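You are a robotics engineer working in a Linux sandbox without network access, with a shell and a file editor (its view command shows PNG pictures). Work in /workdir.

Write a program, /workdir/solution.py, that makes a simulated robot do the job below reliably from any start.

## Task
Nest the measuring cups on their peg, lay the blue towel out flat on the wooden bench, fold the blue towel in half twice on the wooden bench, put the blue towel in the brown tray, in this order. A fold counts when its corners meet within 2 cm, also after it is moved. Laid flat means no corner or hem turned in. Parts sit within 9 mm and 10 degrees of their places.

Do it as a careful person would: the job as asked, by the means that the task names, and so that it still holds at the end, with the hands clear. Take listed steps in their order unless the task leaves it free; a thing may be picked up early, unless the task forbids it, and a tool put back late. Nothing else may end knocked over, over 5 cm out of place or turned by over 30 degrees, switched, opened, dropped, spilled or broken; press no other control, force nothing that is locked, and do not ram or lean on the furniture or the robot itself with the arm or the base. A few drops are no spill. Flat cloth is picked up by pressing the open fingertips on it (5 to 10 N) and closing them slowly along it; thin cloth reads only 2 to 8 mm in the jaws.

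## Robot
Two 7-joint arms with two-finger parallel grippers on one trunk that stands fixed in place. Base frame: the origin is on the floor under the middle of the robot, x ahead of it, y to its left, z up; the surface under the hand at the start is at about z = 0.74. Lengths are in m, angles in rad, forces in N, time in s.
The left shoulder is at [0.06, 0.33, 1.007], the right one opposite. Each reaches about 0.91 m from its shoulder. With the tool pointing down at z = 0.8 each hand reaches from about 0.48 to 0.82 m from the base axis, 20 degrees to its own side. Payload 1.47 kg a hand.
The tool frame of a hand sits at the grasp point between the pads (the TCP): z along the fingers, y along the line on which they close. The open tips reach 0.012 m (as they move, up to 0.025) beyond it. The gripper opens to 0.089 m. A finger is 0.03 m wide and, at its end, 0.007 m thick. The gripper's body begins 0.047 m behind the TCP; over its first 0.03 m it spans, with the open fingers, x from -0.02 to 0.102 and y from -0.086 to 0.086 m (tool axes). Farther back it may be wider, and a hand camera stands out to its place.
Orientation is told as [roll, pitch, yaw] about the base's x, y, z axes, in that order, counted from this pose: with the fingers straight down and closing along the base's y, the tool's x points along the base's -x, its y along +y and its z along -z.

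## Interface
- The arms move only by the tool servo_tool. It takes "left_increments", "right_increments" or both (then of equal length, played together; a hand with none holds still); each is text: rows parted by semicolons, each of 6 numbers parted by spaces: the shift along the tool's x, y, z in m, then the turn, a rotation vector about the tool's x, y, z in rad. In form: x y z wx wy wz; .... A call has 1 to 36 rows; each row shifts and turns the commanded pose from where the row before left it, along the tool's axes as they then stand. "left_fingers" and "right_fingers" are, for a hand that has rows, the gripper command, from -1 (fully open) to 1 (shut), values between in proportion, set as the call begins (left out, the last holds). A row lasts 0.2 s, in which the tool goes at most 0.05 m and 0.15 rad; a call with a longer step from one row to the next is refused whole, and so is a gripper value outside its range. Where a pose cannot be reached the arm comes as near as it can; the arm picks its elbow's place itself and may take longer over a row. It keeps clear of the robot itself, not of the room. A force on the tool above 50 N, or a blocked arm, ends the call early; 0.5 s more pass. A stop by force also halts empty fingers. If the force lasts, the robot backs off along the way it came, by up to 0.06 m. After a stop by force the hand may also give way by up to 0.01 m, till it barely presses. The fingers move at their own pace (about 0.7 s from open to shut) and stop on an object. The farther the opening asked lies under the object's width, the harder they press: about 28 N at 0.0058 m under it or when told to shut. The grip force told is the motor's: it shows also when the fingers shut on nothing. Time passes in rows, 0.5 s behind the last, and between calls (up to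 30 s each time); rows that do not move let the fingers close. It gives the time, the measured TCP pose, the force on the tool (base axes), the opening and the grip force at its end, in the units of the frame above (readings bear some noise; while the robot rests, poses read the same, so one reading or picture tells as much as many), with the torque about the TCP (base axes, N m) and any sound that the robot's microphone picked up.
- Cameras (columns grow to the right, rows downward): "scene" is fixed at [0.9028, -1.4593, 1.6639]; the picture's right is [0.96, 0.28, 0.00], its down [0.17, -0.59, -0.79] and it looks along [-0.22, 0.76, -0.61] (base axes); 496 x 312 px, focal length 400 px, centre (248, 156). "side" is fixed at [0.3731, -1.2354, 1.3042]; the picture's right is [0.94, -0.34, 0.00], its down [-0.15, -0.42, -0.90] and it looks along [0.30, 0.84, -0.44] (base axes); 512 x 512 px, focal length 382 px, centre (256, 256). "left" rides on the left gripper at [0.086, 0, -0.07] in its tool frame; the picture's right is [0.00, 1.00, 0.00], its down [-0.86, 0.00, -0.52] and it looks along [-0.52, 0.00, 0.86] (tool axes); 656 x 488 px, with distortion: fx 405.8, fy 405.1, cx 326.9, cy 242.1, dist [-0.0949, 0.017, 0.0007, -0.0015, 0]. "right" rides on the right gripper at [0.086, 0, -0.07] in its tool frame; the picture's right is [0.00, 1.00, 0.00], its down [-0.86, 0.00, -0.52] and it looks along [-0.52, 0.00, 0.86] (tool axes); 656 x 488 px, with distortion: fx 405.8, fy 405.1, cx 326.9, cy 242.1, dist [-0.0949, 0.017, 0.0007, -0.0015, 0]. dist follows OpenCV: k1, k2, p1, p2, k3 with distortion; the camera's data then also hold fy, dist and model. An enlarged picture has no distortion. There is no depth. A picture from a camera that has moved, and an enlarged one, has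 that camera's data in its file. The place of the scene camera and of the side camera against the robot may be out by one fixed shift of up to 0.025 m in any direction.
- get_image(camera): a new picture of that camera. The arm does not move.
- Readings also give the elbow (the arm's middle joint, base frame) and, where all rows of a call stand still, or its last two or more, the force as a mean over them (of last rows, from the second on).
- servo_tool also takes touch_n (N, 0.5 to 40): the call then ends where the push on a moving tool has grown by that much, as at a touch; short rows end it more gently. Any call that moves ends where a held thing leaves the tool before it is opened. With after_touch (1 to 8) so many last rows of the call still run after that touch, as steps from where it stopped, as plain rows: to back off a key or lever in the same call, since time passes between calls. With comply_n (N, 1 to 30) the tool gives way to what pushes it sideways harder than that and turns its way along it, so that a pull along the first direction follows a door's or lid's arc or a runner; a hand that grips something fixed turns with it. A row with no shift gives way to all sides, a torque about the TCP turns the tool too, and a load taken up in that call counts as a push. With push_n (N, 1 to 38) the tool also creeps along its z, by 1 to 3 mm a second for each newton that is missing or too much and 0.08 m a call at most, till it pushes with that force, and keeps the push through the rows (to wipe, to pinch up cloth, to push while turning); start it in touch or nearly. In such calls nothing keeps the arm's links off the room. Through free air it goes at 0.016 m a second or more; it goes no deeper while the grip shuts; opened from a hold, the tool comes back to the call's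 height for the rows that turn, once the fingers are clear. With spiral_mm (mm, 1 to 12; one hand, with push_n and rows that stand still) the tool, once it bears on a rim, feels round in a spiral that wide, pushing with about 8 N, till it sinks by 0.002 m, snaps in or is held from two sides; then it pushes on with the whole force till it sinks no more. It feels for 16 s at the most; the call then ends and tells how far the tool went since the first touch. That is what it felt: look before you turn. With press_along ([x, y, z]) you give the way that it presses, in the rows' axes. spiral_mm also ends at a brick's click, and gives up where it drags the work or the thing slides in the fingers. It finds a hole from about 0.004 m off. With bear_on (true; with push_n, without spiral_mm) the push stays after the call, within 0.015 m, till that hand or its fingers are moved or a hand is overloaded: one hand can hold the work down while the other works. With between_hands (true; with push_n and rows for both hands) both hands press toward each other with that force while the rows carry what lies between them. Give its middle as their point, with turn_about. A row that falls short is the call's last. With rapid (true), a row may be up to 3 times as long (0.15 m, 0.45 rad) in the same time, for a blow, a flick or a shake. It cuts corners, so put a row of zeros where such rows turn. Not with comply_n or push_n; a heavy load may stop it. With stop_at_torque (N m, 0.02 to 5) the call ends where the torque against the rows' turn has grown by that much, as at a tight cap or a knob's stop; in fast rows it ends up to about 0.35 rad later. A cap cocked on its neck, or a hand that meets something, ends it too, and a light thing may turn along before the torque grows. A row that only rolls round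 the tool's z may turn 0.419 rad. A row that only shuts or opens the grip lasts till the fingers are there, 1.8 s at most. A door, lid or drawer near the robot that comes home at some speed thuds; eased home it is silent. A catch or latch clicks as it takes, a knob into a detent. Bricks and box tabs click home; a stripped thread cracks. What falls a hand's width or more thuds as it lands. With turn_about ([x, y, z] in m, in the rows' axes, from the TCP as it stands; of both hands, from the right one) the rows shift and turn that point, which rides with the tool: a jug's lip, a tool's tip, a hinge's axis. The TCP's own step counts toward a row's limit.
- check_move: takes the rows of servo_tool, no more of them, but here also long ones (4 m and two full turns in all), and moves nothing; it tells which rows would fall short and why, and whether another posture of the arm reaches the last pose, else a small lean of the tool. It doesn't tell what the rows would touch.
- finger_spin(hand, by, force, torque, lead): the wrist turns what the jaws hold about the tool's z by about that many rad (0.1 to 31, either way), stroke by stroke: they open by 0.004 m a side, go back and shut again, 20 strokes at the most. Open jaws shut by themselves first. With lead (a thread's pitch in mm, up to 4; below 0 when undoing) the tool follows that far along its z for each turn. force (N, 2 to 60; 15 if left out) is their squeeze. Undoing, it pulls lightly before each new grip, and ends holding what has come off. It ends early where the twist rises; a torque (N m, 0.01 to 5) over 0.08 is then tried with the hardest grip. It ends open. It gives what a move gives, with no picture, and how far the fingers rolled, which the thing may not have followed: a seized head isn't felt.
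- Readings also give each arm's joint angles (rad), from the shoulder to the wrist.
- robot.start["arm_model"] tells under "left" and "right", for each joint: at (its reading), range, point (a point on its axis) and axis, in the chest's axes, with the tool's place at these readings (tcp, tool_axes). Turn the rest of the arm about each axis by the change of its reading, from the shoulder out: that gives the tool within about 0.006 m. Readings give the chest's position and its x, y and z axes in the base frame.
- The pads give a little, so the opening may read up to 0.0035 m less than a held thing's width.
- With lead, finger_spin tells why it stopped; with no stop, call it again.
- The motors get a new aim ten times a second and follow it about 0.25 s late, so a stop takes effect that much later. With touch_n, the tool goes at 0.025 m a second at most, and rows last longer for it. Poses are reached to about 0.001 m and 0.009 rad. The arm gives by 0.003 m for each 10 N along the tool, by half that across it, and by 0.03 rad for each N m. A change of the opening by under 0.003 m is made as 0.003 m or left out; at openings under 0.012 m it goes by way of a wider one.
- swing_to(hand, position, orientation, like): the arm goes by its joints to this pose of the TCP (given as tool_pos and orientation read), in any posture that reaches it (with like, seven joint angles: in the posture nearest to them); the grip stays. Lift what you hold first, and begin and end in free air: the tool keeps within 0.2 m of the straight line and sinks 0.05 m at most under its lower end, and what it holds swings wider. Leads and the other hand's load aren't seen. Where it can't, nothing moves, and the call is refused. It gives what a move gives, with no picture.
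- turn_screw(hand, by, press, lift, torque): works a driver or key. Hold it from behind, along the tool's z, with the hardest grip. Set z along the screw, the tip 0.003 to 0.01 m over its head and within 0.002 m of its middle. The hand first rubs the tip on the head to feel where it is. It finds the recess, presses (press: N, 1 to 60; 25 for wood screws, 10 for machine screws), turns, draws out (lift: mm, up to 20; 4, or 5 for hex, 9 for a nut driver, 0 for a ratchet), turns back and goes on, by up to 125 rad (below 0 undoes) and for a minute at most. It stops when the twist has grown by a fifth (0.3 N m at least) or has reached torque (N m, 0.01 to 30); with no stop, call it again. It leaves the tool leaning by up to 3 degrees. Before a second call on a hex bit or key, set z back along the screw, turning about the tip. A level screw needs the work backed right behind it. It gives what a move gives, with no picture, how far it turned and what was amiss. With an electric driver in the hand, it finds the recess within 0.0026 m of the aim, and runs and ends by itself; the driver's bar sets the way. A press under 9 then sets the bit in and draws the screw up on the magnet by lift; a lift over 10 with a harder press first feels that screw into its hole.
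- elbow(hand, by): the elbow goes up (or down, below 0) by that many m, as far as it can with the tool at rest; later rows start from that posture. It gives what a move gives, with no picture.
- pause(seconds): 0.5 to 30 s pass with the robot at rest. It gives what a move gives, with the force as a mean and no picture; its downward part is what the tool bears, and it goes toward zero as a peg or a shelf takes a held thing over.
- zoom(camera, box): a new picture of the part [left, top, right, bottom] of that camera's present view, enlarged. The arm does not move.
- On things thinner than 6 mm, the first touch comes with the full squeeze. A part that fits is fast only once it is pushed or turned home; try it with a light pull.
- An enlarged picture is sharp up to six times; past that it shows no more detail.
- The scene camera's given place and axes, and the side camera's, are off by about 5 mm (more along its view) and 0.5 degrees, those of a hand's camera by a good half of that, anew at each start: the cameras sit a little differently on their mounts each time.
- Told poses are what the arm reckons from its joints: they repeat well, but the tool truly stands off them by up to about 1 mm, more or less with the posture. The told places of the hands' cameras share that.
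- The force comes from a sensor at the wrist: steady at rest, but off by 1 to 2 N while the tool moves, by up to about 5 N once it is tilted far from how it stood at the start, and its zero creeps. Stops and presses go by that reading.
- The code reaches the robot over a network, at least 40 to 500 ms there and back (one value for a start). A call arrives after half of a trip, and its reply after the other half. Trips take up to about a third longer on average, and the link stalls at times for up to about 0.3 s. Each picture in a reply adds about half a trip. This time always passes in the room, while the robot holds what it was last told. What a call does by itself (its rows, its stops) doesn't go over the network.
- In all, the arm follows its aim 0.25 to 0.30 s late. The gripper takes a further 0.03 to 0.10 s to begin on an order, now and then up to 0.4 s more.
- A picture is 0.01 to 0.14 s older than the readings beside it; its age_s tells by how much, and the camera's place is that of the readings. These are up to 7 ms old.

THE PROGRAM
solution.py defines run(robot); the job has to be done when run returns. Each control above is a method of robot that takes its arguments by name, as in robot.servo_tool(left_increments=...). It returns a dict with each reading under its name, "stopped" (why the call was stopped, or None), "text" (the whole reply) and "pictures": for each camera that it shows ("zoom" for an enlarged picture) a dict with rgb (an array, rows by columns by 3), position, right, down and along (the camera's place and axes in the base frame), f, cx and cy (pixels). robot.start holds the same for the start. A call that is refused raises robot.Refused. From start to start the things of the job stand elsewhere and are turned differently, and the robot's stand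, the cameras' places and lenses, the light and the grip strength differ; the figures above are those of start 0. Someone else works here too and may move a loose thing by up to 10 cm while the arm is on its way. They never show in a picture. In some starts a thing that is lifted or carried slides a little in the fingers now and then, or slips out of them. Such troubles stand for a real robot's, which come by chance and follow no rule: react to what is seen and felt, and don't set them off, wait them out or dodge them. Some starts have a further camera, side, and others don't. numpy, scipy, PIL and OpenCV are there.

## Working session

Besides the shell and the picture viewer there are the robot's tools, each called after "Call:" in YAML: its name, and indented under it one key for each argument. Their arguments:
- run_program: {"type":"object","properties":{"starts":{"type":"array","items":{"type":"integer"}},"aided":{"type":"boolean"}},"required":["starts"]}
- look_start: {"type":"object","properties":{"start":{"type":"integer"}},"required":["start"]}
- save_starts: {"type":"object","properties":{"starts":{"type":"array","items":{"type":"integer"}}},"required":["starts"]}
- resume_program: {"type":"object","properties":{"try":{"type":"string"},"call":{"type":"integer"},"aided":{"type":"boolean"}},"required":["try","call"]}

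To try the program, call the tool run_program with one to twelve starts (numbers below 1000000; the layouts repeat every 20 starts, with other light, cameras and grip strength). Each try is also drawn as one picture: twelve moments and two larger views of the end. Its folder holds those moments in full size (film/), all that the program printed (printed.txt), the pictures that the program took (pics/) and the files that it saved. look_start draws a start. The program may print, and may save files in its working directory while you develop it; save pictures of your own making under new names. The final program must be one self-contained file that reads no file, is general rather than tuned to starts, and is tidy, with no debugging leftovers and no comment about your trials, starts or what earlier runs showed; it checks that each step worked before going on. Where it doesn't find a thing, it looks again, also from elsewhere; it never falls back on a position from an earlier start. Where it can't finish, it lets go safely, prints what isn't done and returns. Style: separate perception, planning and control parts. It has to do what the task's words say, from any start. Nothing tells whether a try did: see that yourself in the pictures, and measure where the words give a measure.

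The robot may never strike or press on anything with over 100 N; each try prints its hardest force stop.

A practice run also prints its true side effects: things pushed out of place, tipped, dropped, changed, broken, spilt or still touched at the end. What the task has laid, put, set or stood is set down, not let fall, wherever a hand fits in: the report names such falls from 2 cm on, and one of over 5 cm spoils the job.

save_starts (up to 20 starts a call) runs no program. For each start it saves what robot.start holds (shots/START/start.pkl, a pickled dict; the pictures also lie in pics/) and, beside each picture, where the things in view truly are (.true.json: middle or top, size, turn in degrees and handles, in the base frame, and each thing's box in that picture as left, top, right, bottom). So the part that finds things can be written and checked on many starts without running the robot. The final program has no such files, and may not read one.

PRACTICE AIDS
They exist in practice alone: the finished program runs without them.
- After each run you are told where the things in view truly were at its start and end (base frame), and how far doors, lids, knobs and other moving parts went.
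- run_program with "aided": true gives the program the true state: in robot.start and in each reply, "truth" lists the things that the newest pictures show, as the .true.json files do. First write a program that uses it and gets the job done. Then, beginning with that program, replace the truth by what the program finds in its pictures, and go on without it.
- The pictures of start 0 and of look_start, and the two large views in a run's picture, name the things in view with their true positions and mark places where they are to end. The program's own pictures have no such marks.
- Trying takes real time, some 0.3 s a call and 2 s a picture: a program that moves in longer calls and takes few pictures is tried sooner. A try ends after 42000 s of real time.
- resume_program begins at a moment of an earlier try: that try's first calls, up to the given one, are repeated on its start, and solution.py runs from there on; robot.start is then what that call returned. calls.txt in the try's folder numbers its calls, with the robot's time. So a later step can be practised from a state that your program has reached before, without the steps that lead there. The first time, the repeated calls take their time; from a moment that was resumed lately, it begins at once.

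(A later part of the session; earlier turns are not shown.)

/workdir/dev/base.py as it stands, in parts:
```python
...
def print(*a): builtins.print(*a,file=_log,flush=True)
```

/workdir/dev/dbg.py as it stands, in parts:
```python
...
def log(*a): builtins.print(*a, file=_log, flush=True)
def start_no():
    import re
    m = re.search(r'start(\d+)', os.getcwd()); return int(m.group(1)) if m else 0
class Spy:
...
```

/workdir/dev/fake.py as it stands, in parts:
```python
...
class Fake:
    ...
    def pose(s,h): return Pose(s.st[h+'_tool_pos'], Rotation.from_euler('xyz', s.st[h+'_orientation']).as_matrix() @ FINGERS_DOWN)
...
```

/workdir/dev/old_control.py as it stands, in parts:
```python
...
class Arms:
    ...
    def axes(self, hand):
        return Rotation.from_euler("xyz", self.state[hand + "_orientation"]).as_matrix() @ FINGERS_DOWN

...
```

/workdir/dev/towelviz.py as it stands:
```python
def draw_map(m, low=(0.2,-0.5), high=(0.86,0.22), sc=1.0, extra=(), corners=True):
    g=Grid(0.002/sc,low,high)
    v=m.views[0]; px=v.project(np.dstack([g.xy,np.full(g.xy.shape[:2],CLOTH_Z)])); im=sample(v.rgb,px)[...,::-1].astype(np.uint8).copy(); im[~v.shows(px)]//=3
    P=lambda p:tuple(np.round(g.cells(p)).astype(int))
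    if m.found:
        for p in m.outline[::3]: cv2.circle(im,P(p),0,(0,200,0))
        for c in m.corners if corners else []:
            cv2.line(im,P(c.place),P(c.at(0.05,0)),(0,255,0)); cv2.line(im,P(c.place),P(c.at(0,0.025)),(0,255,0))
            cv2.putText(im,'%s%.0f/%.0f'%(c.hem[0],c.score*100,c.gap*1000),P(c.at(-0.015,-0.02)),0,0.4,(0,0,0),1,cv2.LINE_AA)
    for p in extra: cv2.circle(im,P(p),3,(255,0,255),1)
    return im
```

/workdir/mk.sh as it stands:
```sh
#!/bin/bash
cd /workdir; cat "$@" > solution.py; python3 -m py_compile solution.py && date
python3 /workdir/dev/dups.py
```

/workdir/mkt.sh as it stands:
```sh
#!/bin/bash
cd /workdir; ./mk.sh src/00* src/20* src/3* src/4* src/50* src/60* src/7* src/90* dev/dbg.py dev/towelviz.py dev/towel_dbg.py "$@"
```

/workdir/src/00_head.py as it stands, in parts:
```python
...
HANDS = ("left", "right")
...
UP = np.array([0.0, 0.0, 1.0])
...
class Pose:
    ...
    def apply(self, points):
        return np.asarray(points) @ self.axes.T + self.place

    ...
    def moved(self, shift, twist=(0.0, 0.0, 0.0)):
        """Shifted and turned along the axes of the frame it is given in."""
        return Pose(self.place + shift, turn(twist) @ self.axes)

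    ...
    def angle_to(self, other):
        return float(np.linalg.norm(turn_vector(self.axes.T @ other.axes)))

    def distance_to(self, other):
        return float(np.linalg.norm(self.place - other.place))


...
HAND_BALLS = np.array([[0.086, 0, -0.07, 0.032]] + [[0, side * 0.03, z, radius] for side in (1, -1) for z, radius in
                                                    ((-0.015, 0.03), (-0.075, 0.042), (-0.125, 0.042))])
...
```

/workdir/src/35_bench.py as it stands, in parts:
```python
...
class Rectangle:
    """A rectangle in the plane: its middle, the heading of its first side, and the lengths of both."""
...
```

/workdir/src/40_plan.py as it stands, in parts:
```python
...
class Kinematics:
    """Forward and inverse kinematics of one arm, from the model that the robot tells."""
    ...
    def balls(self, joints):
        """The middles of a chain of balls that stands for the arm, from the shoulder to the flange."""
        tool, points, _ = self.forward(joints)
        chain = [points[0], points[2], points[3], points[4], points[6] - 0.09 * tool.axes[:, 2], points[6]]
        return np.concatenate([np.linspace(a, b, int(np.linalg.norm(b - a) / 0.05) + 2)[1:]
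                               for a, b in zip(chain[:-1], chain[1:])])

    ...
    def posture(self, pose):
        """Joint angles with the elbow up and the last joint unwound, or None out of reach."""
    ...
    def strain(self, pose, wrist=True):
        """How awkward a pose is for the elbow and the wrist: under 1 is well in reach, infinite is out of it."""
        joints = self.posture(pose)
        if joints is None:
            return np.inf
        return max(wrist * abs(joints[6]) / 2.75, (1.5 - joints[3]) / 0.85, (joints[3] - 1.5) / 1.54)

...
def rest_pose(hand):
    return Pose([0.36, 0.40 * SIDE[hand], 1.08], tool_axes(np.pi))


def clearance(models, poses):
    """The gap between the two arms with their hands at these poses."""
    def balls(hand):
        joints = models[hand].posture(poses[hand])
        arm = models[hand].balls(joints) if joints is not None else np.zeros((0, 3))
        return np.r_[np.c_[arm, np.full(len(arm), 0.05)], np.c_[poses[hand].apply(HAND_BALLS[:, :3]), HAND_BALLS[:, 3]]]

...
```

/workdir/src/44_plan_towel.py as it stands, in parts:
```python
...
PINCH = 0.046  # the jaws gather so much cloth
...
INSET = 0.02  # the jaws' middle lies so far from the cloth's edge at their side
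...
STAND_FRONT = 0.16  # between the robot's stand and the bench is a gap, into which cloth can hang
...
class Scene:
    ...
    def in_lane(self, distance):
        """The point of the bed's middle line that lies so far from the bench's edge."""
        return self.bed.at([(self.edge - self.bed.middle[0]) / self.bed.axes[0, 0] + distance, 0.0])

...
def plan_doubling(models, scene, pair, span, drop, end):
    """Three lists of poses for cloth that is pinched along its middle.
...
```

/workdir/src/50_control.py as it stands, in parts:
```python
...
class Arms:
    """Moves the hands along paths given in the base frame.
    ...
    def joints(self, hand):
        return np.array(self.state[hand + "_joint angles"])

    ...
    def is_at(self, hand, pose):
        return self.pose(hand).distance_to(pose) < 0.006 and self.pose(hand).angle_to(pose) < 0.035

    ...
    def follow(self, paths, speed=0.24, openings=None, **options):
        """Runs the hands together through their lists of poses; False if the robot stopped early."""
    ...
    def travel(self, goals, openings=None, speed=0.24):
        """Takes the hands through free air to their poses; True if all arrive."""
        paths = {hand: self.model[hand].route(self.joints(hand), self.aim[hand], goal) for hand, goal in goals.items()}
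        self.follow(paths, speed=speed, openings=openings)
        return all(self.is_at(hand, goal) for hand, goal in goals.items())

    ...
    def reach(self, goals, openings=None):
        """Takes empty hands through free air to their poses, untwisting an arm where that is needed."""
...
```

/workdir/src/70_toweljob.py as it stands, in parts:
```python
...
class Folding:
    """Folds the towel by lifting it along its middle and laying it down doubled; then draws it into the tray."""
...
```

```bash
cd /workdir && grep -v '^#' tmp/fake_start1/log.txt | cut -c1-200 | head -40; grep -n -A42 'ACTION fold2' tmp/fake_start1/log.txt | cut -c1-330 | grep -v '^.*  M ' | head -50
```

```text
CUPS True
TRAY [ 0.449 -0.42 ] 0.049 None
SCENE edge 0.216 lane -0.028 [0.481 0.012] 0.0
ATTEMPT 0 lane -0.028 width 0.545 [0.481 0.012] 0.0
LOOK 1 call 16 t=17 held [] area 0.925 open None [('0.99', ''), ('0.99', '')] None
  QUAD sides [0.421 0.331 0.422 0.332] gaps [2. 2. 1. 3.] len [422 422 422 422 422 422 422 422 422 422] wid [332 333 331 334 333 333 331 330 333 332]
ACTION hem -0.96 best -0.99 ['', ''] faces [-1, -1] lean [np.float64(0.0), np.float64(0.0)] took 0.3
  PINCH {'left': 0.0035, 'right': 0.0035} [0.0, 0.1]
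  SPAN 0.296 of 0.296 [0. 0. 0.] [0. 0. 0.]
  COVER 1.00 True call 34
LOOK 2 call 40 t=48 held [] area 0.818 open None [] None
ACTION smooth far [array([121.,   0.]), array([121.,   0.])]
LOOK 3 call 50 t=66 held [] area 1.007 open None [('0.99', ''), ('0.75', '')] None
  QUAD sides [0.452 0.338 0.452 0.338] gaps [1. 3. 1. 3.] len [452 452 452 452 452 452 452 452 452 452] wid [340 336 338 334 334 338 334 336 338 338]
ACTION smooth near [array([-5., -1.]), array([-5.,  1.])]
LOOK 4 call 60 t=80 held [] area 1.007 open None [('0.99', ''), ('0.75', '')] None
  QUAD sides [0.452 0.338 0.452 0.338] gaps [1. 3. 1. 3.] len [452 452 452 452 452 452 452 452 452 452] wid [340 336 338 334 334 338 334 336 338 338]
  CURLS [2, 3, 0, 2] call 66 
ACTION fold1
  PINCH {'left': 0.0035, 'right': 0.0035} [0.0, 0.1]
LOOK 5 call 89 t=127 held [] area 0.521 open None  None
  QUAD sides [0.232 0.338 0.232 0.338] gaps [1. 1. 1. 1.] len [232 232 232 232 232 232 232 232 232 232] wid [342 338 338 342 338 338 342 340 338 342]
RESULT 1 -> 2 t=127 blue short [3, 3] tray 0.00
ACTION fold2
  TOP left 0.00 right 0.00 cue 1 type None skew None call 92
  CLOSED 0.0035
  CLASP 0.0035
  SHOT 1 both None None
LOOK 6 call 121 t=174 held [] area 0.268 open None  None
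  QUAD sides [0.174 0.232 0.174 0.232] gaps [3. 1. 1. 3.] len [176 174 174 176 174 174 176 174 174 176] wid [232 232 232 232 232 232 232 232 232 232]
RESULT 2 -> 3 t=174 blue short [16] tray 0.00
TRAY [ 0.449 -0.42 ] 0.049 None
ACTION carry [ 0.52  -0.031] [1. 0.]
  SCOOP 0.0035
  SHOT 2 scooped None None
LOOK 7 call 143 t=207 held [] area 0.273 open None  None
  QUAD sides [0.234 0.177 0.232 0.178] gaps [3. 2. 2. 4.] len [234 234 232 234 232 232 231 232 234 232] wid [178 177 178 178 178 176 176 178 178 178]
RESULT 3 -> 0 t=207 blue short [18] tray 1.00
ATTEMPT 1 lane -0.028 width 0.545 [0.481 0.012] 0.0
LOOK 8 call 147 t=213 held [] area 0.273 open None [('0.99', ''), ('0.99', ''), ('0.93', ''), ('0.91', '')] None
113:ACTION fold2
114-#90 t=132.0 w=0 servo[24]  l [0.273 0.214 0.957] [ 0.   -0.2  -1.57] F[0. 0. 0.] op0.0888/0 q[ 0.3 -0.9  0.   2.8  0.2  1.2  1.8] | r [ 0.273 -0.274  0.957] [ 0.   -0.2   1.57] F[0. 0. 0.] op0.0888/0 q[ 0.1 -1.  -0.   2.8  0.2  1.3  1.6]  
115-#91 get_image left
116-#92 get_image right
117-  TOP left 0.00 right 0.00 cue 1 type None skew None call 92
118-#93 t=134.9 w=0 servo[12] right_fi=-0.04 left_fin=-0.91 l [ 0.303 -0.032  0.864] [0.   0.   3.14] F[0. 0. 0.] op0.0850/0 q[1.  0.  0.  2.3 0.  0.8 1. ] | r [ 0.492 -0.031  0.874] [-0.   -0.    3.14] F[0. 0. 0.] op0.0460/0 q[0.6 0.3 0.  2.  0.  0.9 0.6]  
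119-#94 t=136.0 w=0 servo[3]  l [ 0.303 -0.032  0.804] [0.   0.   3.14] F[0. 0. 0.] op0.0850/0 q[1.  0.2 0.  2.4 0.  0.6 1. ] | r [ 0.492 -0.031  0.814] [-0.   -0.    3.14] F[0. 0. 0.] op0.0460/0 q[0.6 0.4 0.  2.  0.  0.8 0.6]  
120-#95 t=136.7 w=0 servo[1] right_fi=-0.04 r [ 0.492 -0.032  0.804] [-0.    0.    3.14] F[0. 0. 0.] op0.0460/0 q[0.6 0.4 0.  2.  0.  0.7 0.6]  
121-#96 t=137.8 w=0 servo[3]  r [ 0.492 -0.032  0.771] [-0.    0.    3.14] F[0. 0. 0.] op0.0460/0 q[0.6 0.5 0.  2.  0.  0.6 0.6]  
122-#97 t=139.1 w=0 servo[4] push_n=8 right_fi=-0.04 r [ 0.492 -0.032  0.771] [-0.    0.    3.14] F[0. 0. 0.] op0.0460/0 q[0.6 0.5 0.  2.  0.  0.6 0.6]  
123-#98 t=140.4 w=0 servo[4] push_n=8 right_fi=-0.04 r [ 0.492 -0.032  0.771] [-0.    0.    3.14] F[0. 0. 0.] op0.0460/0 q[0.6 0.5 0.  2.  0.  0.6 0.6]  
124-#99 t=141.7 w=0 servo[4] push_n=8 right_fi=-0.04 r [ 0.492 -0.032  0.771] [-0.    0.    3.14] F[0. 0. 0.] op0.0460/0 q[0.6 0.5 0.  2.  0.  0.6 0.6]  
125-#100 t=143.0 w=0 servo[4] push_n=8 right_fi=-0.04 r [ 0.492 -0.032  0.771] [-0.    0.    3.14] F[0. 0. 0.] op0.0460/0 q[0.6 0.5 0.  2.  0.  0.6 0.6]  
126-#101 t=143.7 w=0 servo[1] push_n=8 right_fi=0.17 r [ 0.492 -0.032  0.771] [-0.    0.    3.14] F[0. 0. 0.] op0.0370/0 q[0.6 0.5 0.  2.  0.  0.6 0.6]  
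127-#102 t=144.4 w=0 servo[1] push_n=8 right_fi=0.37 r [ 0.492 -0.032  0.771] [-0.    0.    3.14] F[0. 0. 0.] op0.0280/0 q[0.6 0.5 0.  2.  0.  0.6 0.6]  
128-#103 t=145.1 w=0 servo[1] push_n=8 right_fi=0.57 r [ 0.492 -0.032  0.771] [-0.    0.    3.14] F[0. 0. 0.] op0.0190/0 q[0.6 0.5 0.  2.  0.  0.6 0.6]  
129-#104 t=145.8 w=0 servo[1] push_n=8 right_fi=0.73 r [ 0.492 -0.032  0.771] [-0.    0.    3.14] F[0. 0. 0.] op0.0120/0 q[0.6 0.5 0.  2.  0.  0.6 0.6]  
130-#105 t=146.9 w=0 servo[3] push_n=3 right_fi=1.0 r [ 0.492 -0.032  0.771] [-0.    0.    3.14] F[0. 0. 0.] op0.0035/0 q[0.6 0.5 0.  2.  0.  0.6 0.6]  
131-  CLOSED 0.0035
132-#106 t=148.4 w=0 servo[5]  r [ 0.474 -0.032  0.851] [-0.    0.    3.14] F[0. 0. 0.] op0.0035/0 q[0.6 0.3 0.  2.  0.  0.8 0.6]  
133-#107 t=149.3 w=0 servo[2] left_fin=-0.91 l [ 0.303 -0.032  0.775] [ 0.    0.   -3.14] F[0. 0. 0.] op0.0850/0 q[1.  0.2 0.  2.4 0.  0.5 1. ]  
134-#108 t=150.0 w=0 servo[1] left_fin=-0.13 l [ 0.303 -0.032  0.775] [ 0.    0.   -3.14] F[0. 0. 0.] op0.0500/0 q[1.  0.2 0.  2.4 0.  0.5 1. ]  
135-#109 t=150.7 w=0 servo[1] left_fin=0.55 l [ 0.303 -0.032  0.775] [ 0.    0.   -3.14] F[0. 0. 0.] op0.0200/0 q[1.  0.2 0.  2.4 0.  0.5 1. ]  
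136-#110 t=151.6 w=0 servo[2] left_fin=1.0 l [ 0.303 -0.032  0.775] [ 0.    0.   -3.14] F[0. 0. 0.] op0.0035/0 q[1.  0.2 0.  2.4 0.  0.5 1. ]  
137-  CLASP 0.0035
138-#111 get_image left
139-  SHOT 1 both None None
140-#112 t=153.7 w=0 servo[8]  l [ 0.305 -0.032  0.953] [ 0.    0.   -3.14] F[0. 0. 0.] op0.0035/0 q[ 1.  -0.1  0.   2.2  0.   1.   1. ] | r [ 0.49  -0.032  0.952] [-0.    0.    3.14] F[0. 0. 0.] op0.0035/0 q[0.6 0.2 0.  1.9 0.  1.1 0.6]  
141-#113 t=159.8 w=0 servo[28]  l [0.198 0.104 0.95 ] [0.45 0.   1.57] F[0. 0. 0.] op0.0035/0 q[ 0.7 -0.4  0.   2.5  0.3  1.4 -0.9] | r [ 0.198 -0.08   0.95 ] [ 0.45 -0.    1.57] F[0. 0. 0.] op0.0035/0 q[ 0.8 -0.4  0.   2.5  0.3  1.4  2.3]  
142-#114 t=159.8 w=0 pause[] seconds=1.0 l [0.198 0.104 0.95 ] [0.45 0.   1.57] F[0. 0. 0.] op0.0035/0 q[ 0.7 -0.4  0.   2.5  0.3  1.4 -0.9] | r [ 0.198 -0.08   0.95 ] [ 0.45 -0.    1.57] F[0. 0. 0.] op0.0035/0 q[ 0.8 -0.4  0.   2.5  0.3  1.4  2.3]  
143-#115 t=165.1 w=0 servo[24]  l [0.51  0.104 0.78 ] [0.35 0.   1.57] F[0. 0. 0.] op0.0035/0 q[ 0.4  0.6  0.   1.7  0.1  1.1 -1.2] | r [ 0.51 -0.08  0.78] [ 0.35 -0.    1.57] F[0. 0. 0.] op0.0035/0 q[0.4 0.6 0.  1.7 0.1 1.1 1.9]  
144-#116 t=165.8 w=0 servo[1] left_fin=0.1 right_fi=0.1 l [0.51  0.104 0.78 ] [0.35 0.   1.57] F[0. 0. 0.] op0.0400/0 q[ 0.4  0.6  0.   1.7  0.1  1.1 -1.2] | r [ 0.51 -0.08  0.78] [ 0.35 -0.    1.57] F[0. 0. 0.] op0.0400/0 q[0.4 0.6 0.  1.7 0.1 1.1 1.9]  
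145-#117 t=166.9 w=0 servo[3]  l [0.545 0.104 0.79 ] [0.35 0.   1.57] F[0. 0. 0.] op0.0400/0 q[ 0.4  0.7  0.   1.6  0.1  1.2 -1.2] | r [ 0.545 -0.08   0.79 ] [ 0.35 -0.    1.57] F[0. 0. 0.] op0.0400/0 q[0.4 0.7 0.  1.5 0.1 1.2 1.9]  
146-#118 t=167.6 w=0 servo[1] right_fi=0.1 left_fin=0.1 l [0.545 0.104 0.79 ] [0.35 0.   1.57] F[0. 0. 0.] op0.0400/0 q[ 0.4  0.7  0.   1.6  0.1  1.2 -1.2] | r [ 0.545 -0.08   0.79 ] [ 0.35 -0.    1.57] F[0. 0. 0.] op0.0400/0 q[0.4 0.7 0.  1.5 0.1 1.2 1.9]  
147-#119 t=168.7 w=0 servo[3]  l [0.545 0.104 0.9  ] [0.35 0.   1.57] F[0. 0. 0.] op0.0400/0 q[ 0.4  0.5  0.   1.5  0.1  1.5 -1.2] | r [ 0.545 -0.08   0.9  ] [ 0.35 -0.    1.57] F[0. 0. 0.] op0.0400/0 q[0.4 0.6 0.  1.4 0.1 1.5 2. ]  
148-#120 t=174.0 w=0 servo[24] right_fi=-1.0 left_fin=-1.0 l [0.36 0.4  1.08] [ 0.   -0.    3.14] F[0. 0. 0.] op0.0888/0 q[-0.2 -0.6 -0.   2.2  0.   1.5 -0.2] | r [ 0.44  -0.04   1.223] [ 0.    0.37 -1.57] F[0. 0. 0.] op0.0888/0 q[ 0.5 -0.1  0.   1.5  0.3  1.6 -1.1]  
149-#121 get_image right
150-LOOK 6 call 121 t=174 held [] area 0.268 open None  None
151-  QUAD sides [0.174 0.232 0.174 0.232] gaps [3. 1. 1. 3.] len [176 174 174 176 174 174 176 174 174 176] wid [232 232 232 232 232 232 232 232 232 232]
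152-RESULT 2 -> 3 t=174 blue short [16] tray 0.00
153-#122 t=176.9 w=0 servo[12] right_fi=-1.0 r [ 0.449 -0.472  1.223] [ 0.    0.37 -1.57] F[0. 0. 0.] op0.0888/0 q[-0.6  0.1  0.   1.2  0.3  2.  -2. ]  
154-#123 get_image right
155-TRAY [ 0.449 -0.42 ] 0.049 None
```

```bash
cd /workdir && cat > tmp/easetest.py <<'E'
import sys,glob,pickle,time
for f in sorted(glob.glob('/workdir/src/[0-7]*')): exec(open(f).read())
np.set_printoptions(precision=2,suppress=True,linewidth=220)
start=pickle.load(open('/workdir/shots/1/start.pkl','rb')); models={h:Kinematics(start,h) for h in HANDS}
class S(Scene):
    def __init__(s,edge,y,ang):
        s.edge=edge; s.bed=Rectangle((edge+0.265,y),ang,(0.49,0.336)); s.over_gap=s.in_lane(-np.clip(edge-STAND_FRONT-0.026,0.026,0.048))
for edge in (0.216,0.266):
  for y in (-0.14,-0.05,0.05):
    sc=S(edge,y,0.0)
    for name in ('f1','f2','f2m'):
        if name=='f1':
            c=sc.in_lane(0.265); pair=Folding.pair(np.array([c+[0,0.168],c-[0,0.168]]),(INSET,INSET),(1,1),(PINCH,PINCH)); L,tail=0.225,0.055
        else:
            top=1 if name=='f2' else -1
            pair=Folding.pair(np.array([sc.in_lane(0.28),sc.in_lane(0.055)])[::top],(0.013,0.03)[::top],(-top,top),(PINCH,0.085)[::top]); L,tail=0.168,0.14
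        span=np.linalg.norm(pair[0].hold.spot-pair[1].hold.spot); t=time.time()
        lift,carry,draw=plan_doubling(models,sc,pair,span,L-0.023,tail+L-0.023); t=time.time()-t
        st=[lift[-1]]+carry
        turnrow=max(a[h].angle_to(b[h]) for a,b in zip(st,st[1:]) for h in HANDS)
        allst=[{p.hand:p.pose for p in pair}]+lift+carry+draw
        print(edge,y,name,'t%.1f'%t,'turn/row %.3f'%turnrow,'strain',[round(max(models[h].strain(s[h]) for s in allst),2) for h in HANDS],'clear %.3f'%min(clearance(models,s) for s in allst),'lean end',[round(float(np.arccos(-carry[-1][h].axes[2,2])),2) for h in HANDS])
E
python3 tmp/easetest.py
```

```text
0.216 -0.14 f1 t0.1 turn/row 0.032 strain [np.float64(0.62), np.float64(0.95)] clear 0.060 lean end [0.45, 0.45]
0.216 -0.14 f2 t0.1 turn/row 0.116 strain [np.float64(0.88), np.float64(0.92)] clear 0.027 lean end [0.45, 0.45]
0.216 -0.14 f2m t0.1 turn/row 0.116 strain [np.float64(0.51), np.float64(0.92)] clear -0.019 lean end [0.45, 0.45]
0.216 -0.05 f1 t0.1 turn/row 0.032 strain [np.float64(0.77), np.float64(0.89)] clear 0.060 lean end [0.45, 0.45]
0.216 -0.05 f2 t0.1 turn/row 0.116 strain [np.float64(0.84), np.float64(0.83)] clear 0.024 lean end [0.45, 0.45]
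0.216 -0.05 f2m t0.1 turn/row 0.116 strain [np.float64(0.67), np.float64(0.83)] clear 0.005 lean end [0.45, 0.45]
0.216 0.05 f1 t0.1 turn/row 0.032 strain [np.float64(0.89), np.float64(0.77)] clear 0.060 lean end [0.45, 0.45]
0.216 0.05 f2 t0.1 turn/row 0.116 strain [np.float64(0.83), np.float64(0.67)] clear 0.005 lean end [0.45, 0.45]
0.216 0.05 f2m t0.1 turn/row 0.116 strain [np.float64(0.83), np.float64(0.84)] clear 0.024 lean end [0.45, 0.45]
0.266 -0.14 f1 t0.1 turn/row 0.032 strain [np.float64(0.57), np.float64(0.89)] clear 0.060 lean end [0.45, 0.45]
0.266 -0.14 f2 t0.1 turn/row 0.116 strain [np.float64(0.87), np.float64(0.86)] clear 0.027 lean end [0.45, 0.45]
0.266 -0.14 f2m t0.1 turn/row 0.116 strain [np.float64(0.65), np.float64(0.86)] clear -0.026 lean end [0.45, 0.45]
0.266 -0.05 f1 t0.1 turn/row 0.032 strain [np.float64(0.71), np.float64(0.83)] clear 0.060 lean end [0.45, 0.45]
0.266 -0.05 f2 t0.1 turn/row 0.116 strain [np.float64(0.82), np.float64(0.77)] clear 0.017 lean end [0.45, 0.45]
0.266 -0.05 f2m t0.1 turn/row 0.116 strain [np.float64(0.63), np.float64(0.77)] clear -0.004 lean end [0.45, 0.45]
0.266 0.05 f1 t0.1 turn/row 0.032 strain [np.float64(0.83), np.float64(0.71)] clear 0.060 lean end [0.45, 0.45]
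0.266 0.05 f2 t0.1 turn/row 0.116 strain [np.float64(0.77), np.float64(0.63)] clear -0.004 lean end [0.45, 0.45]
0.266 0.05 f2m t0.1 turn/row 0.116 strain [np.float64(0.77), np.float64(0.82)] clear 0.017 lean end [0.45, 0.45]
```

```bash
cd /workdir && for f in runs/039_*/log.txt runs/04[012]_*/log.txt; do s=$(echo $f | sed 's/.*start\([0-9]*\).*/\1/'); echo "$((s%20)) $(grep -h -m1 SCENE $f | cut -d' ' -f3) $(grep -h -m1 'ATTEMPT 0' $f | cut -d' ' -f3-)"; done | sort -n | awk '!s[$1]++'; cat >> tmp/easetest.py <<'E'
print()
for edge,y in ((0.216,-0.1),(0.266,-0.1)):
    sc=S(edge,y,0.0); top=-1
    pair=Folding.pair(np.array([sc.in_lane(0.28),sc.in_lane(0.055)])[::top],(0.013,0.03)[::top],(-top,top),(PINCH,0.085)[::top]); L,tail=0.168,0.14
    span=np.linalg.norm(pair[0].hold.spot-pair[1].hold.spot)
    lift,carry,draw=plan_doubling(models,sc,pair,span,L-0.023,tail+L-0.023)
    allst=[{p.hand:p.pose.moved(0.11*UP) for p in pair},{p.hand:p.pose for p in pair},{'left':pair[0].pose,'right':pair[1].pose.moved([-0.018,0,0.08])}]+lift+carry[3::4]+draw
    for s in allst:
        B={}
        for h in HANDS:
            arm=models[h].balls(models[h].posture(s[h])); B[h]=np.r_[np.c_[arm,np.full(len(arm),0.05)],np.c_[s[h].apply(HAND_BALLS[:,:3]),HAND_BALLS[:,3]]]
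        d=np.linalg.norm((B['left'][:,None]-B['right'][None])[...,:3],axis=-1)-B['left'][:,None,3]-B['right'][None,:,3]; i,j=np.unravel_index(d.argmin(),d.shape)
        print('%.3f'%d.min(),i,len(B['left']),B['left'][i],j,B['right'][j])
E
python3 tmp/easetest.py | tail -34
```

```text
0 0.264 lane -0.154 width 0.525 [ 0.529 -0.114] 0.0
1 0.267 lane -0.048 width 0.448 [ 0.532 -0.028] 0.0
2 0.216 lane -0.089 width 0.413 [ 0.481 -0.089] 0.0
3 0.264 lane -0.163 width 0.407 [ 0.529 -0.163] 0.0
4 0.213 lane -0.088 width 0.389 [ 0.478 -0.083] 0.1
5 0.213 lane -0.091 width 0.452 [ 0.478 -0.071] 0.0
6 0.216 lane -0.079 width 0.470 [ 0.481 -0.049] 0.0
7 0.213 lane -0.117 width 0.476 [ 0.478 -0.082] 0.0
8 0.264 lane -0.071 width 0.498 [ 0.529 -0.031] 0.0
9 0.213 lane -0.058 width 0.408 [ 0.478 -0.058] 0.0
10 0.204 lane -0.104 width 0.410 [ 0.469 -0.104] 0.0
11 0.264 lane -0.044 width 0.408 [ 0.529 -0.044] 0.0
12 0.216 lane -0.094 width 0.534 [ 0.481 -0.054] 0.0
13 0.216 lane -0.102 width 0.450 [ 0.481 -0.082] 0.0
14 0.216 lane 0.031 width 0.431 [0.481 0.041] 0.0
15 0.213 lane -0.017 width 0.449 [0.478 0.003] 0.0
16 0.216 lane -0.082 width 0.435 [ 0.481 -0.072] 0.0
17 0.216 lane -0.060 width 0.447 [ 0.481 -0.04 ] 0.0
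18 0.216 lane -0.069 width 0.418 [ 0.481 -0.064] 0.0
19 0.267 lane -0.067 width 0.446 [ 0.532 -0.047] 0.0
0.266 0.05 f2m t0.1 turn/row 0.116 strain [np.float64(0.77), np.float64(0.82)] clear 0.017 lean end [0.45, 0.45]

0.005 17 27 [ 0.3  -0.1   1.1   0.05] 14 [ 0.38 -0.15  1.14  0.05]
0.013 17 27 [ 0.3  -0.1   0.99  0.05] 14 [ 0.39 -0.15  1.04  0.05]
0.029 20 27 [ 0.39 -0.1   0.82  0.03] 24 [ 0.46 -0.07  0.86  0.03]
0.002 17 27 [ 0.3  -0.1   1.1   0.05] 13 [ 0.35 -0.17  1.15  0.05]
-0.008 17 27 [ 0.3  -0.1   1.19  0.05] 13 [ 0.34 -0.18  1.22  0.05]
-0.004 17 27 [ 0.3  -0.1   1.19  0.05] 13 [ 0.34 -0.18  1.22  0.05]
0.019 17 27 [ 0.29 -0.08  1.19  0.05] 14 [ 0.36 -0.17  1.22  0.05]
0.029 20 27 [ 0.33 -0.1   1.01  0.03] 25 [ 0.43 -0.12  1.02  0.04]
0.029 20 27 [ 0.28 -0.1   1.01  0.03] 25 [ 0.36 -0.16  1.02  0.04]
0.027 20 27 [ 0.25 -0.1   1.01  0.03] 25 [ 0.3  -0.18  1.01  0.04]
0.027 20 27 [ 0.23 -0.1   1.01  0.03] 25 [ 0.26 -0.19  1.    0.04]
0.027 20 27 [ 0.23 -0.09  1.01  0.03] 22 [ 0.2  -0.19  1.03  0.04]
0.027 20 27 [ 0.23 -0.09  0.88  0.03] 22 [ 0.2  -0.19  0.9   0.04]
0.027 20 27 [ 0.3  -0.09  0.87  0.03] 22 [ 0.28 -0.19  0.89  0.04]
0.027 20 27 [ 0.5  -0.09  0.86  0.03] 22 [ 0.48 -0.19  0.88  0.04]
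0.027 20 27 [ 0.53 -0.09  0.85  0.03] 22 [ 0.51 -0.19  0.86  0.04]
-0.002 17 27 [ 0.35 -0.1   1.1   0.05] 13 [ 0.39 -0.17  1.16  0.05]
0.007 17 27 [ 0.35 -0.1   0.99  0.05] 14 [ 0.43 -0.15  1.04  0.05]
0.029 20 27 [ 0.44 -0.1   0.82  0.03] 24 [ 0.52 -0.07  0.86  0.03]
-0.006 17 27 [ 0.35 -0.1   1.1   0.05] 13 [ 0.39 -0.17  1.15  0.05]
-0.016 17 27 [ 0.35 -0.1   1.19  0.05] 13 [ 0.39 -0.17  1.22  0.05]
-0.011 17 27 [ 0.35 -0.1   1.19  0.05] 13 [ 0.39 -0.17  1.22  0.05]
0.014 17 27 [ 0.34 -0.08  1.19  0.05] 14 [ 0.41 -0.17  1.21  0.05]
0.029 20 27 [ 0.37 -0.1   1.01  0.03] 25 [ 0.47 -0.12  1.02  0.04]
0.029 20 27 [ 0.32 -0.1   1.01  0.03] 25 [ 0.4  -0.16  1.02  0.04]
0.027 20 27 [ 0.28 -0.1   1.01  0.03] 25 [ 0.33 -0.18  1.01  0.04]
0.027 20 27 [ 0.26 -0.1   1.01  0.03] 25 [ 0.3  -0.19  1.    0.04]
0.027 20 27 [ 0.26 -0.09  1.01  0.03] 22 [ 0.24 -0.19  1.03  0.04]
0.027 20 27 [ 0.26 -0.09  0.88  0.03] 22 [ 0.24 -0.19  0.9   0.04]
0.027 20 27 [ 0.35 -0.09  0.87  0.03] 22 [ 0.33 -0.19  0.89  0.04]
0.027 20 27 [ 0.55 -0.09  0.86  0.03] 22 [ 0.53 -0.19  0.88  0.04]
0.027 20 27 [ 0.58 -0.09  0.85  0.03] 22 [ 0.56 -0.19  0.86  0.04]
```

```bash
cd /workdir && cat > dev/exp_self.py <<'E'
class S(Scene):
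    def __init__(s,edge,y,ang):
        s.edge=edge; s.bed=Rectangle((edge+0.265,y),ang,(0.49,0.336)); s.over_gap=s.in_lane(-np.clip(edge-STAND_FRONT-0.026,0.026,0.048))
def real_gap(arms):
    B={h:np.r_[np.c_[arms.model[h].balls(arms.joints(h)),np.full(len(arms.model[h].balls(arms.joints(h))),0.05)]] for h in HANDS}
    return (np.linalg.norm((B['left'][:,None]-B['right'][None])[...,:3],axis=-1)-0.1).min()
def run(robot):
    r=Spy(robot); arms=Arms(r); models=arms.model
    cases=[(0.216,-0.05),(0.216,-0.09),(0.266,-0.05),(0.266,-0.11),(0.266,-0.165)]
    use_elbow=start_no()%2
    for edge,y in cases:
        sc=S(edge,y,0.0); top=-1
        pair=Folding.pair(np.array([sc.in_lane(0.28),sc.in_lane(0.055)])[::top],(0.013,0.03)[::top],(-top,top),(PINCH,0.085)[::top]); L,tail=0.168,0.14
        span=np.linalg.norm(pair[0].hold.spot-pair[1].hold.spot)
        lift,carry,draw=plan_doubling(models,sc,pair,span,L-0.023,tail+L-0.023)
        def tell(tag,goal): log('CASE',edge,y,tag,'model %.3f real %.3f'%(clearance(models,goal),real_gap(arms)),[('%.4f'%arms.pose(h).distance_to(goal[h]),'%.3f'%arms.pose(h).angle_to(goal[h])) for h in HANDS],arms.state['stopped'],arms.joints('left'),arms.joints('right'),arms.state['text'][:300].replace('\n',' ') if any(not arms.is_at(h,goal[h]) for h in HANDS) else '')
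        arms.reach({h:rest_pose(h) for h in HANDS})
        hover={p.hand:p.pose.moved(0.11*UP) for p in pair}
        arms.travel({'right':hover['right']})
        if use_elbow: arms.state=r.elbow(hand='right',by=-0.04); log(arms.state['text'][:200])
        arms.travel({'left':hover['left']}); tell('hover',hover)
        arms.follow({h:[lift[1][h]] for h in HANDS},speed=0.12); tell('lift',lift[1])
        arms.follow({h:[s[h] for s in carry] for h in HANDS}); tell('carry',carry[-1])
    arms.reach({h:rest_pose(h) for h in HANDS})
E
./mkt.sh dev/exp_self.py
```

```text
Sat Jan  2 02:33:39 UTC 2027
```

Call:
run_program:
  starts: [0,1]
  aided: true

```text
start 0: the program ran to its end; ended at 106 s after 28 calls; force stops 0; side effects: none; picture: runs/043_start0/film.png
truly, at the start (base frame, m): teal measuring cup middle [0.438, 0.175, 0.784], turned -91.0 degrees; yellow measuring cup middle [0.403, 0.354, 0.772], turned -114.0 degrees; pink measuring cup middle [0.585, 0.193, 0.772], turned 179.0 degrees; orange measuring cup middle [0.678, 0.066, 0.756], turned 1.0 degrees; white measuring cup middle [0.668, 0.331, 0.772], turned 101.0 degrees; blue towel middle [0.412, -0.174, 0.765], its own corners [[0.491, -0.258, 0.741], [0.449, -0.118, 0.76], [0.411, -0.122, 0.815], [0.359, -0.29, 0.742]], 22% lying open; wooden bench top [0.665, -0.16, 0.74], turned -90.0 degrees; linen tray top [0.472, -0.551, 0.746], turned -80.0 degrees; cup board middle [0.535, 0.232, 0.746], turned -91.0 degrees
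truly, at the end (base frame, m): teal measuring cup middle [0.438, 0.175, 0.784], turned -91.0 degrees; yellow measuring cup middle [0.403, 0.354, 0.772], turned -114.0 degrees; pink measuring cup middle [0.585, 0.193, 0.772], turned 179.0 degrees; orange measuring cup middle [0.678, 0.066, 0.756], turned 1.0 degrees; white measuring cup middle [0.668, 0.331, 0.772], turned 101.0 degrees; blue towel middle [0.412, -0.174, 0.765], its own corners [[0.491, -0.258, 0.741], [0.449, -0.118, 0.76], [0.411, -0.122, 0.815], [0.359, -0.29, 0.742]], 22% lying open; wooden bench top [0.665, -0.16, 0.74], turned -90.0 degrees; linen tray top [0.472, -0.551, 0.746], turned -80.0 degrees; brown tray middle [0.472, -0.551, 0.757], turned -80.0 degrees; cup board middle [0.535, 0.232, 0.746], turned -91.0 degrees

start 1: the program ran to its end; ended at 141 s after 41 calls; force stops 0; side effects: none; picture: runs/043_start1/film.png
truly, at the start (base frame, m): teal measuring cup middle [0.376, 0.245, 0.784], turned -93.0 degrees; yellow measuring cup middle [0.342, 0.414, 0.774], turned -36.0 degrees; pink measuring cup middle [0.528, 0.246, 0.772], turned -163.0 degrees; orange measuring cup middle [0.742, 0.291, 0.76], turned 142.0 degrees; white measuring cup middle [0.556, 0.413, 0.772], turned -145.0 degrees; blue towel middle [0.448, -0.02, 0.759], its own corners [[0.518, -0.128, 0.741], [0.47, 0.037, 0.741], [0.515, 0.026, 0.761], [0.332, -0.106, 0.742]], 29% lying open; wooden bench top [0.665, -0.06, 0.74], turned -90.0 degrees; linen tray top [0.459, -0.418, 0.746], turned -103.0 degrees; cup board middle [0.476, 0.299, 0.746], turned -93.0 degrees
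truly, at the end (base frame, m): teal measuring cup middle [0.376, 0.245, 0.784], turned -93.0 degrees; yellow measuring cup middle [0.342, 0.414, 0.774], turned -36.0 degrees; pink measuring cup middle [0.528, 0.246, 0.772], turned -163.0 degrees; orange measuring cup middle [0.742, 0.291, 0.76], turned 142.0 degrees; white measuring cup middle [0.556, 0.413, 0.772], turned -145.0 degrees; blue towel middle [0.448, -0.02, 0.759], its own corners [[0.518, -0.128, 0.741], [0.47, 0.037, 0.741], [0.515, 0.026, 0.761], [0.332, -0.106, 0.742]], 29% lying open; wooden bench top [0.665, -0.06, 0.74], turned -90.0 degrees; linen tray top [0.459, -0.418, 0.746], turned -103.0 degrees; brown tray middle [0.459, -0.418, 0.757], turned -103.0 degrees; cup board middle [0.476, 0.299, 0.746], turned -93.0 degrees
```

```bash
cd /workdir && grep -v '^#' runs/043_start0/log.txt | cut -c1-520; echo; grep -v '^#' runs/043_start1/log.txt | cut -c1-520; grep '^#' runs/043_start0/log.txt | tail -9 | cut -c1-330
```

```text
CASE 0.216 -0.05 hover model 0.013 real 0.013 [('0.0020', '0.003'), ('0.0016', '0.004')] None [ 0.25   0.113  0.766  2.267 -0.108  0.798  1.089] [ 0.646  0.229 -0.066  2.035  0.019  0.876  0.567] 
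CASE 0.216 -0.05 lift model 0.005 real 0.005 [('0.0007', '0.004'), ('0.0006', '0.003')] None [ 0.236 -0.072  0.756  2.145  0.054  1.049  0.965] [ 0.644  0.136 -0.061  1.922  0.009  1.082  0.578] 
CASE 0.216 -0.05 carry model 0.027 real 0.080 [('0.0008', '0.003'), ('0.0008', '0.003')] None [ 0.48  -0.286  0.37   2.363  0.431  1.391 -0.904] [ 0.623 -0.522  0.04   2.566  0.286  1.47   2.143] 
CASE 0.216 -0.09 hover model 0.007 real -0.004 [('0.0020', '0.003'), ('0.0011', '0.003')] None [ 0.133  0.304  0.96   2.133 -0.328  0.857  1.288] [ 1.182  0.215 -0.691  2.112  0.178  0.873  0.386] 
CASE 0.216 -0.09 lift model -0.005 real -0.011 [('0.0012', '0.003'), ('0.0007', '0.000')] None [ 0.051  0.119  1.038  2.011 -0.119  1.075  1.14 ] [ 1.19   0.093 -0.695  2.     0.068  1.07   0.466] 
CASE 0.216 -0.09 carry model 0.027 real 0.081 [('0.0005', '0.006'), ('0.0006', '0.005')] None [ 0.213 -0.208  0.693  2.26   0.478  1.377 -0.866] [ 0.988 -0.672 -0.379  2.637  0.059  1.482  2.281] 
CASE 0.266 -0.05 hover model 0.007 real 0.056 [('0.0017', '0.004'), ('0.0002', '0.004')] None [-0.145  0.346  1.112  2.145 -0.405  0.878  1.208] [ 2.693 -0.787 -1.899  1.794 -0.812  1.183  1.054] 
CASE 0.266 -0.05 lift model -0.003 real 0.047 [('0.0018', '0.003'), ('0.0008', '0.005')] None [-0.344  0.155  1.312  2.026 -0.168  1.079  1.044] [ 2.655 -0.705 -1.792  1.696 -0.71   1.33   0.991] 
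CASE 0.266 -0.05 carry model 0.027 real 0.083 [('0.0008', '0.007'), ('0.0007', '0.005')] None [ 0.003 -0.269  0.752  2.285  0.476  1.442 -1.012] [ 1.541 -0.656 -0.817  2.503 -0.11   1.417  2.513] 
CASE 0.266 -0.11 hover model -0.004 real 0.067 [('0.0012', '0.003'), ('0.0011', '0.003')] None [-1.155 -0.648  1.974  1.915  0.695  1.058  0.518] [ 2.44  -1.26  -1.482  1.871 -1.25   1.564  1.183] 
CASE 0.266 -0.11 lift model -0.018 real 0.064 [('0.0010', '0.003'), ('0.0009', '0.005')] None [-1.07  -0.553  1.829  1.805  0.569  1.237  0.593] [ 2.457 -1.173 -1.37   1.766 -1.134  1.672  1.147] 
CASE 0.266 -0.11 carry model 0.027 real 0.081 [('0.0006', '0.006'), ('0.0004', '0.007')] None [-0.286 -0.11   1.164  2.136  0.447  1.382 -0.864] [ 1.637 -1.052 -0.958  2.553 -0.393  1.618  2.71 ] 
CASE 0.266 -0.165 hover model -0.015 real 0.065 [('0.0022', '0.008'), ('0.0021', '0.003')] None [-1.175 -0.923  1.88   1.681  0.922  1.262  0.489] [ 2.361 -1.634 -1.246  1.943 -1.51   1.897  1.164] 
CASE 0.266 -0.165 lift model -0.032 real 0.064 [('0.0024', '0.000'), ('0.0004', '0.003')] None [-1.168 -0.831  1.78   1.56   0.819  1.424  0.555] [ 2.421 -1.504 -1.126  1.826 -1.382  1.983  1.161] 
CASE 0.266 -0.165 carry model 0.027 real 0.083 [('0.0007', '0.005'), ('0.0006', '0.004')] None [-1.002 -0.286  1.876  1.96   0.606  1.459 -0.908] [ 1.566 -1.276 -0.97   2.569 -0.499  1.813  2.73 ] 

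time: 11.4
left_tool_pos: [0.3603, 0.4, 1.0811]
left_orientation: [0.003, 0.0, 3.138]
left_contact_force: [0.0, 0.1, -0.2]
left_moment: [-0.02, -0.01, 0.0]
left_opening: 0.0889
left_gripper_force: 0.0
CASE 0.216 -0.05 hover model 0.013 real 0.056 [('0.0017', '0.003'), ('0.0011', '0.004')] None [ 0.754  0.077  0.248  2.271 -0.024  0.794  1.018] [-0.511  0.583  1.239  1.997 -0.649  1.042  1.037] 
CASE 0.216 -0.05 lift model 0.005 real 0.045 [('0.0014', '0.003'), ('0.0015', '0.004')] None [ 0.747 -0.047  0.255  2.14   0.016  1.047  0.993] [-0.602  0.496  1.382  1.892 -0.525  1.203  0.962] 
CASE 0.216 -0.05 carry model 0.027 real 0.079 [('0.0015', '0.009'), ('0.0006', '0.004')] None [ 0.937 -0.264 -0.045  2.368  0.34   1.346 -0.799] [-1.686  0.695  2.452  2.578 -0.054  1.414  2.539] 
time: 38.5
left_tool_pos: [0.3597, 0.4, 1.0799]
left_orientation: [0.002, -0.002, 3.142]
left_contact_force: [0.0, 0.1, -0.1]
left_moment: [-0.01, 0.0, -0.01]
left_opening: 0.0889
left_gripper_force: 
CASE 0.216 -0.09 hover model 0.007 real 0.051 [('0.0017', '0.003'), ('0.0018', '0.006')] None [ 0.595  0.201  0.468  2.136 -0.126  0.831  1.14 ] [-0.684  0.569  1.328  2.073 -0.66   1.03   0.984] 
CASE 0.216 -0.09 lift model -0.005 real 0.040 [('0.0015', '0.003'), ('0.0015', '0.006')] None [ 0.581  0.073  0.485  2.011 -0.042  1.068  1.084] [-0.806  0.492  1.511  1.972 -0.532  1.197  0.916] 
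CASE 0.216 -0.09 carry model 0.027 real 0.081 [('0.0010', '0.005'), ('0.0015', '0.004')] None [ 0.634 -0.169  0.298  2.272  0.415  1.337 -0.806] [-1.836  0.789  2.499  2.634 -0.094  1.485  2.478] 
time: 65.4
left_tool_pos: [0.36, 0.3999, 1.0798]
left_orientation: [0.0, 0.005, 3.136]
left_contact_force: [0.1, 0.2, 0.2]
left_moment: [-0.02, 0.01, 0.0]
left_opening: 0.0889
left_gripper_force: 0.1

CASE 0.266 -0.05 hover model 0.007 real 0.045 [('0.0018', '0.005'), ('0.0019', '0.005')] None [ 0.291  0.213  0.648  2.143 -0.175  0.841  1.045] [-0.393  0.665  1.121  1.82  -0.675  1.096  0.972] 
CASE 0.266 -0.05 lift model -0.004 real 0.039 [('0.0012', '0.004'), ('0.0014', '0.005')] None [ 0.262  0.052  0.665  2.035 -0.038  1.066  0.948] [-0.429  0.581  1.213  1.71  -0.572  1.257  0.913] 
CASE 0.266 -0.05 carry model 0.027 real 0.082 [('0.0009', '0.003'), ('0.0005', '0.003')] None [ 0.379 -0.215  0.414  2.297  0.398  1.395 -0.942] [-1.686  0.602  2.393  2.499 -0.058  1.417  2.45 ] 
time: 91.6
left_tool_pos: [0.3604, 0.4006, 1.0788]
left_orientation: [0.004, -0.002, 3.142]
left_contact_force: [0.1, 0.3, 0.1]
left_moment: [-0.04, 0.01, -0.01]
left_opening: 0.0889
left_gripper_forc
CASE 0.266 -0.11 hover model -0.004 real 0.037 [('0.0017', '0.003'), ('0.0020', '0.002')] None [ 0.22   0.442  0.845  1.946 -0.41   0.93   1.267] [-0.586  0.59   1.176  1.937 -0.632  1.051  0.869] 
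CASE 0.266 -0.11 lift model -0.018 real 0.026 [('0.0012', '0.002'), ('0.0005', '0.002')] None [ 0.15   0.325  0.944  1.82  -0.29   1.143  1.192] [-0.658  0.503  1.295  1.831 -0.517  1.211  0.798] 
CASE 0.266 -0.11 carry model 0.027 real 0.081 [('0.0009', '0.004'), ('0.0014', '0.005')] None [-0.099 -0.084  0.991  2.145  0.421  1.363 -0.841] [-1.913  0.719  2.464  2.58  -0.124  1.503  2.36 ] 
time: 118.6
left_tool_pos: [0.3605, 0.3996, 1.0795]
left_orientation: [-0.002, 0.0, 3.138]
left_contact_force: [0.1, 0.1, 0.1]
left_moment: [0.0, 0.01, -0.01]
left_opening: 0.0889
left_gripper_force: 
CASE 0.266 -0.165 hover model -0.015 real 0.028 [('0.0008', '0.005'), ('0.0017', '0.004')] None [-1.232 -0.812  2.004  1.689  0.792  1.18   0.555] [-0.799  0.586  1.281  2.019 -0.661  1.044  0.798] 
CASE 0.266 -0.165 lift model -0.032 real 0.015 [('0.0004', '0.005'), ('0.0004', '0.005')] None [-1.211 -0.724  1.904  1.571  0.695  1.354  0.611] [-0.901  0.504  1.435  1.916 -0.539  1.206  0.723] 
CASE 0.266 -0.165 carry model 0.027 real 0.080 [('0.0011', '0.007'), ('0.0020', '0.006')] None [-1.1   -0.22   2.005  1.969  0.553  1.417 -0.859] [-2.093  0.799  2.48   2.616 -0.192  1.59   2.243] 
#20 t=79.2 w=4 servo[28]  l [ 0.23  -0.019  0.95 ] [ 0.45 -0.    1.58] F[0.7 0.  0.1] op0.0888/0 q[-0.3 -0.1  1.2  2.1  0.4  1.4 -0.9] | r [ 0.23  -0.201  0.95 ] [ 0.44 -0.    1.57] F[-0.1  0.2 -0.1] op0.0888/0 q[ 1.6 -1.1 -1.   2.6 -0.4  1.6  2.7]  
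#21 t=82.3 w=2 servo[12]  l [0.361 0.4   1.08 ] [ 0.    0.   -3.14] F[-0.2 -0.1 -0.1] op0.0888/0 q[-0.8 -0.6  0.4  2.2  0.2  1.5 -0.5] | r [ 0.36  -0.4    1.081] [-0.   -0.   -3.14] F[0.  0.3 0.2] op0.0888/0 q[ 1.8 -1.6 -0.6  2.1 -0.9  2.4  1. ]  
#22 t=85.4 w=2 servo[12]  r [ 0.533 -0.166  0.872] [ 0.   -0.    3.14] F[ 0.  -0.4  0. ] op0.0888/0 q[ 2.4 -1.6 -1.2  1.9 -1.5  1.9  1.2]  
#23 t=90.4 w=3 servo[18]  l [ 0.349 -0.165  0.863] [-0.   -0.    3.14] F[-0.3  0.3  0. ] op0.0888/0 q[-1.2 -0.9  1.9  1.7  0.9  1.3  0.5]  
#24 t=92.6 w=2 servo[4]  l [ 0.349 -0.166  0.952] [ 0.    0.   -3.14] F[-0.3  0.1  0.2] op0.0888/0 q[-1.2 -0.8  1.8  1.6  0.8  1.4  0.6] | r [ 0.533 -0.165  0.952] [0.   0.   3.14] F[-0.1 -0.3  0.1] op0.0888/0 q[ 2.4 -1.5 -1.1  1.8 -1.4  2.   1.2]  
#25 t=98.9 w=4 servo[28]  l [ 0.229 -0.074  0.95 ] [ 0.45 -0.    1.57] F[0.9 0.1 0.2] op0.0888/0 q[-1.  -0.3  1.9  2.   0.6  1.5 -0.9] | r [ 0.23  -0.257  0.95 ] [ 0.45 -0.    1.57] F[-0.1 -0.2  0. ] op0.0888/0 q[ 1.6 -1.3 -1.   2.6 -0.5  1.8  2.7]  
#26 t=99.7 w=1 servo[1]  l [ 0.23  -0.074  0.969] [ 0.45 -0.    1.57] F[ 0.7 -0.1  0.2] op0.0888/0 q[-1.  -0.3  1.9  1.9  0.6  1.5 -0.9]  
#27 t=102.6 w=2 swing[]  l [0.51  0.331 1.05 ] [ 0.   -0.    3.14] F[-0.5  0.3 -0.2] op0.0888/0 q[-0.  -0.1  0.   1.9  0.   1.3 -0. ]  
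#28 t=105.8 w=2 servo[12]  l [0.359 0.399 1.08 ] [-0.    0.   -3.14] F[-0.1  0.2  0.2] op0.0888/0 q[-0.1 -0.6 -0.1  2.2 -0.1  1.5 -0.2] | r [ 0.359 -0.4    1.08 ] [ 0.    0.   -3.14] F[-0.2 -0.3  0. ] op0.0888/0 q[ 1.9 -1.6 -0.5  2.1 -1.   2.5  1.1]  
```

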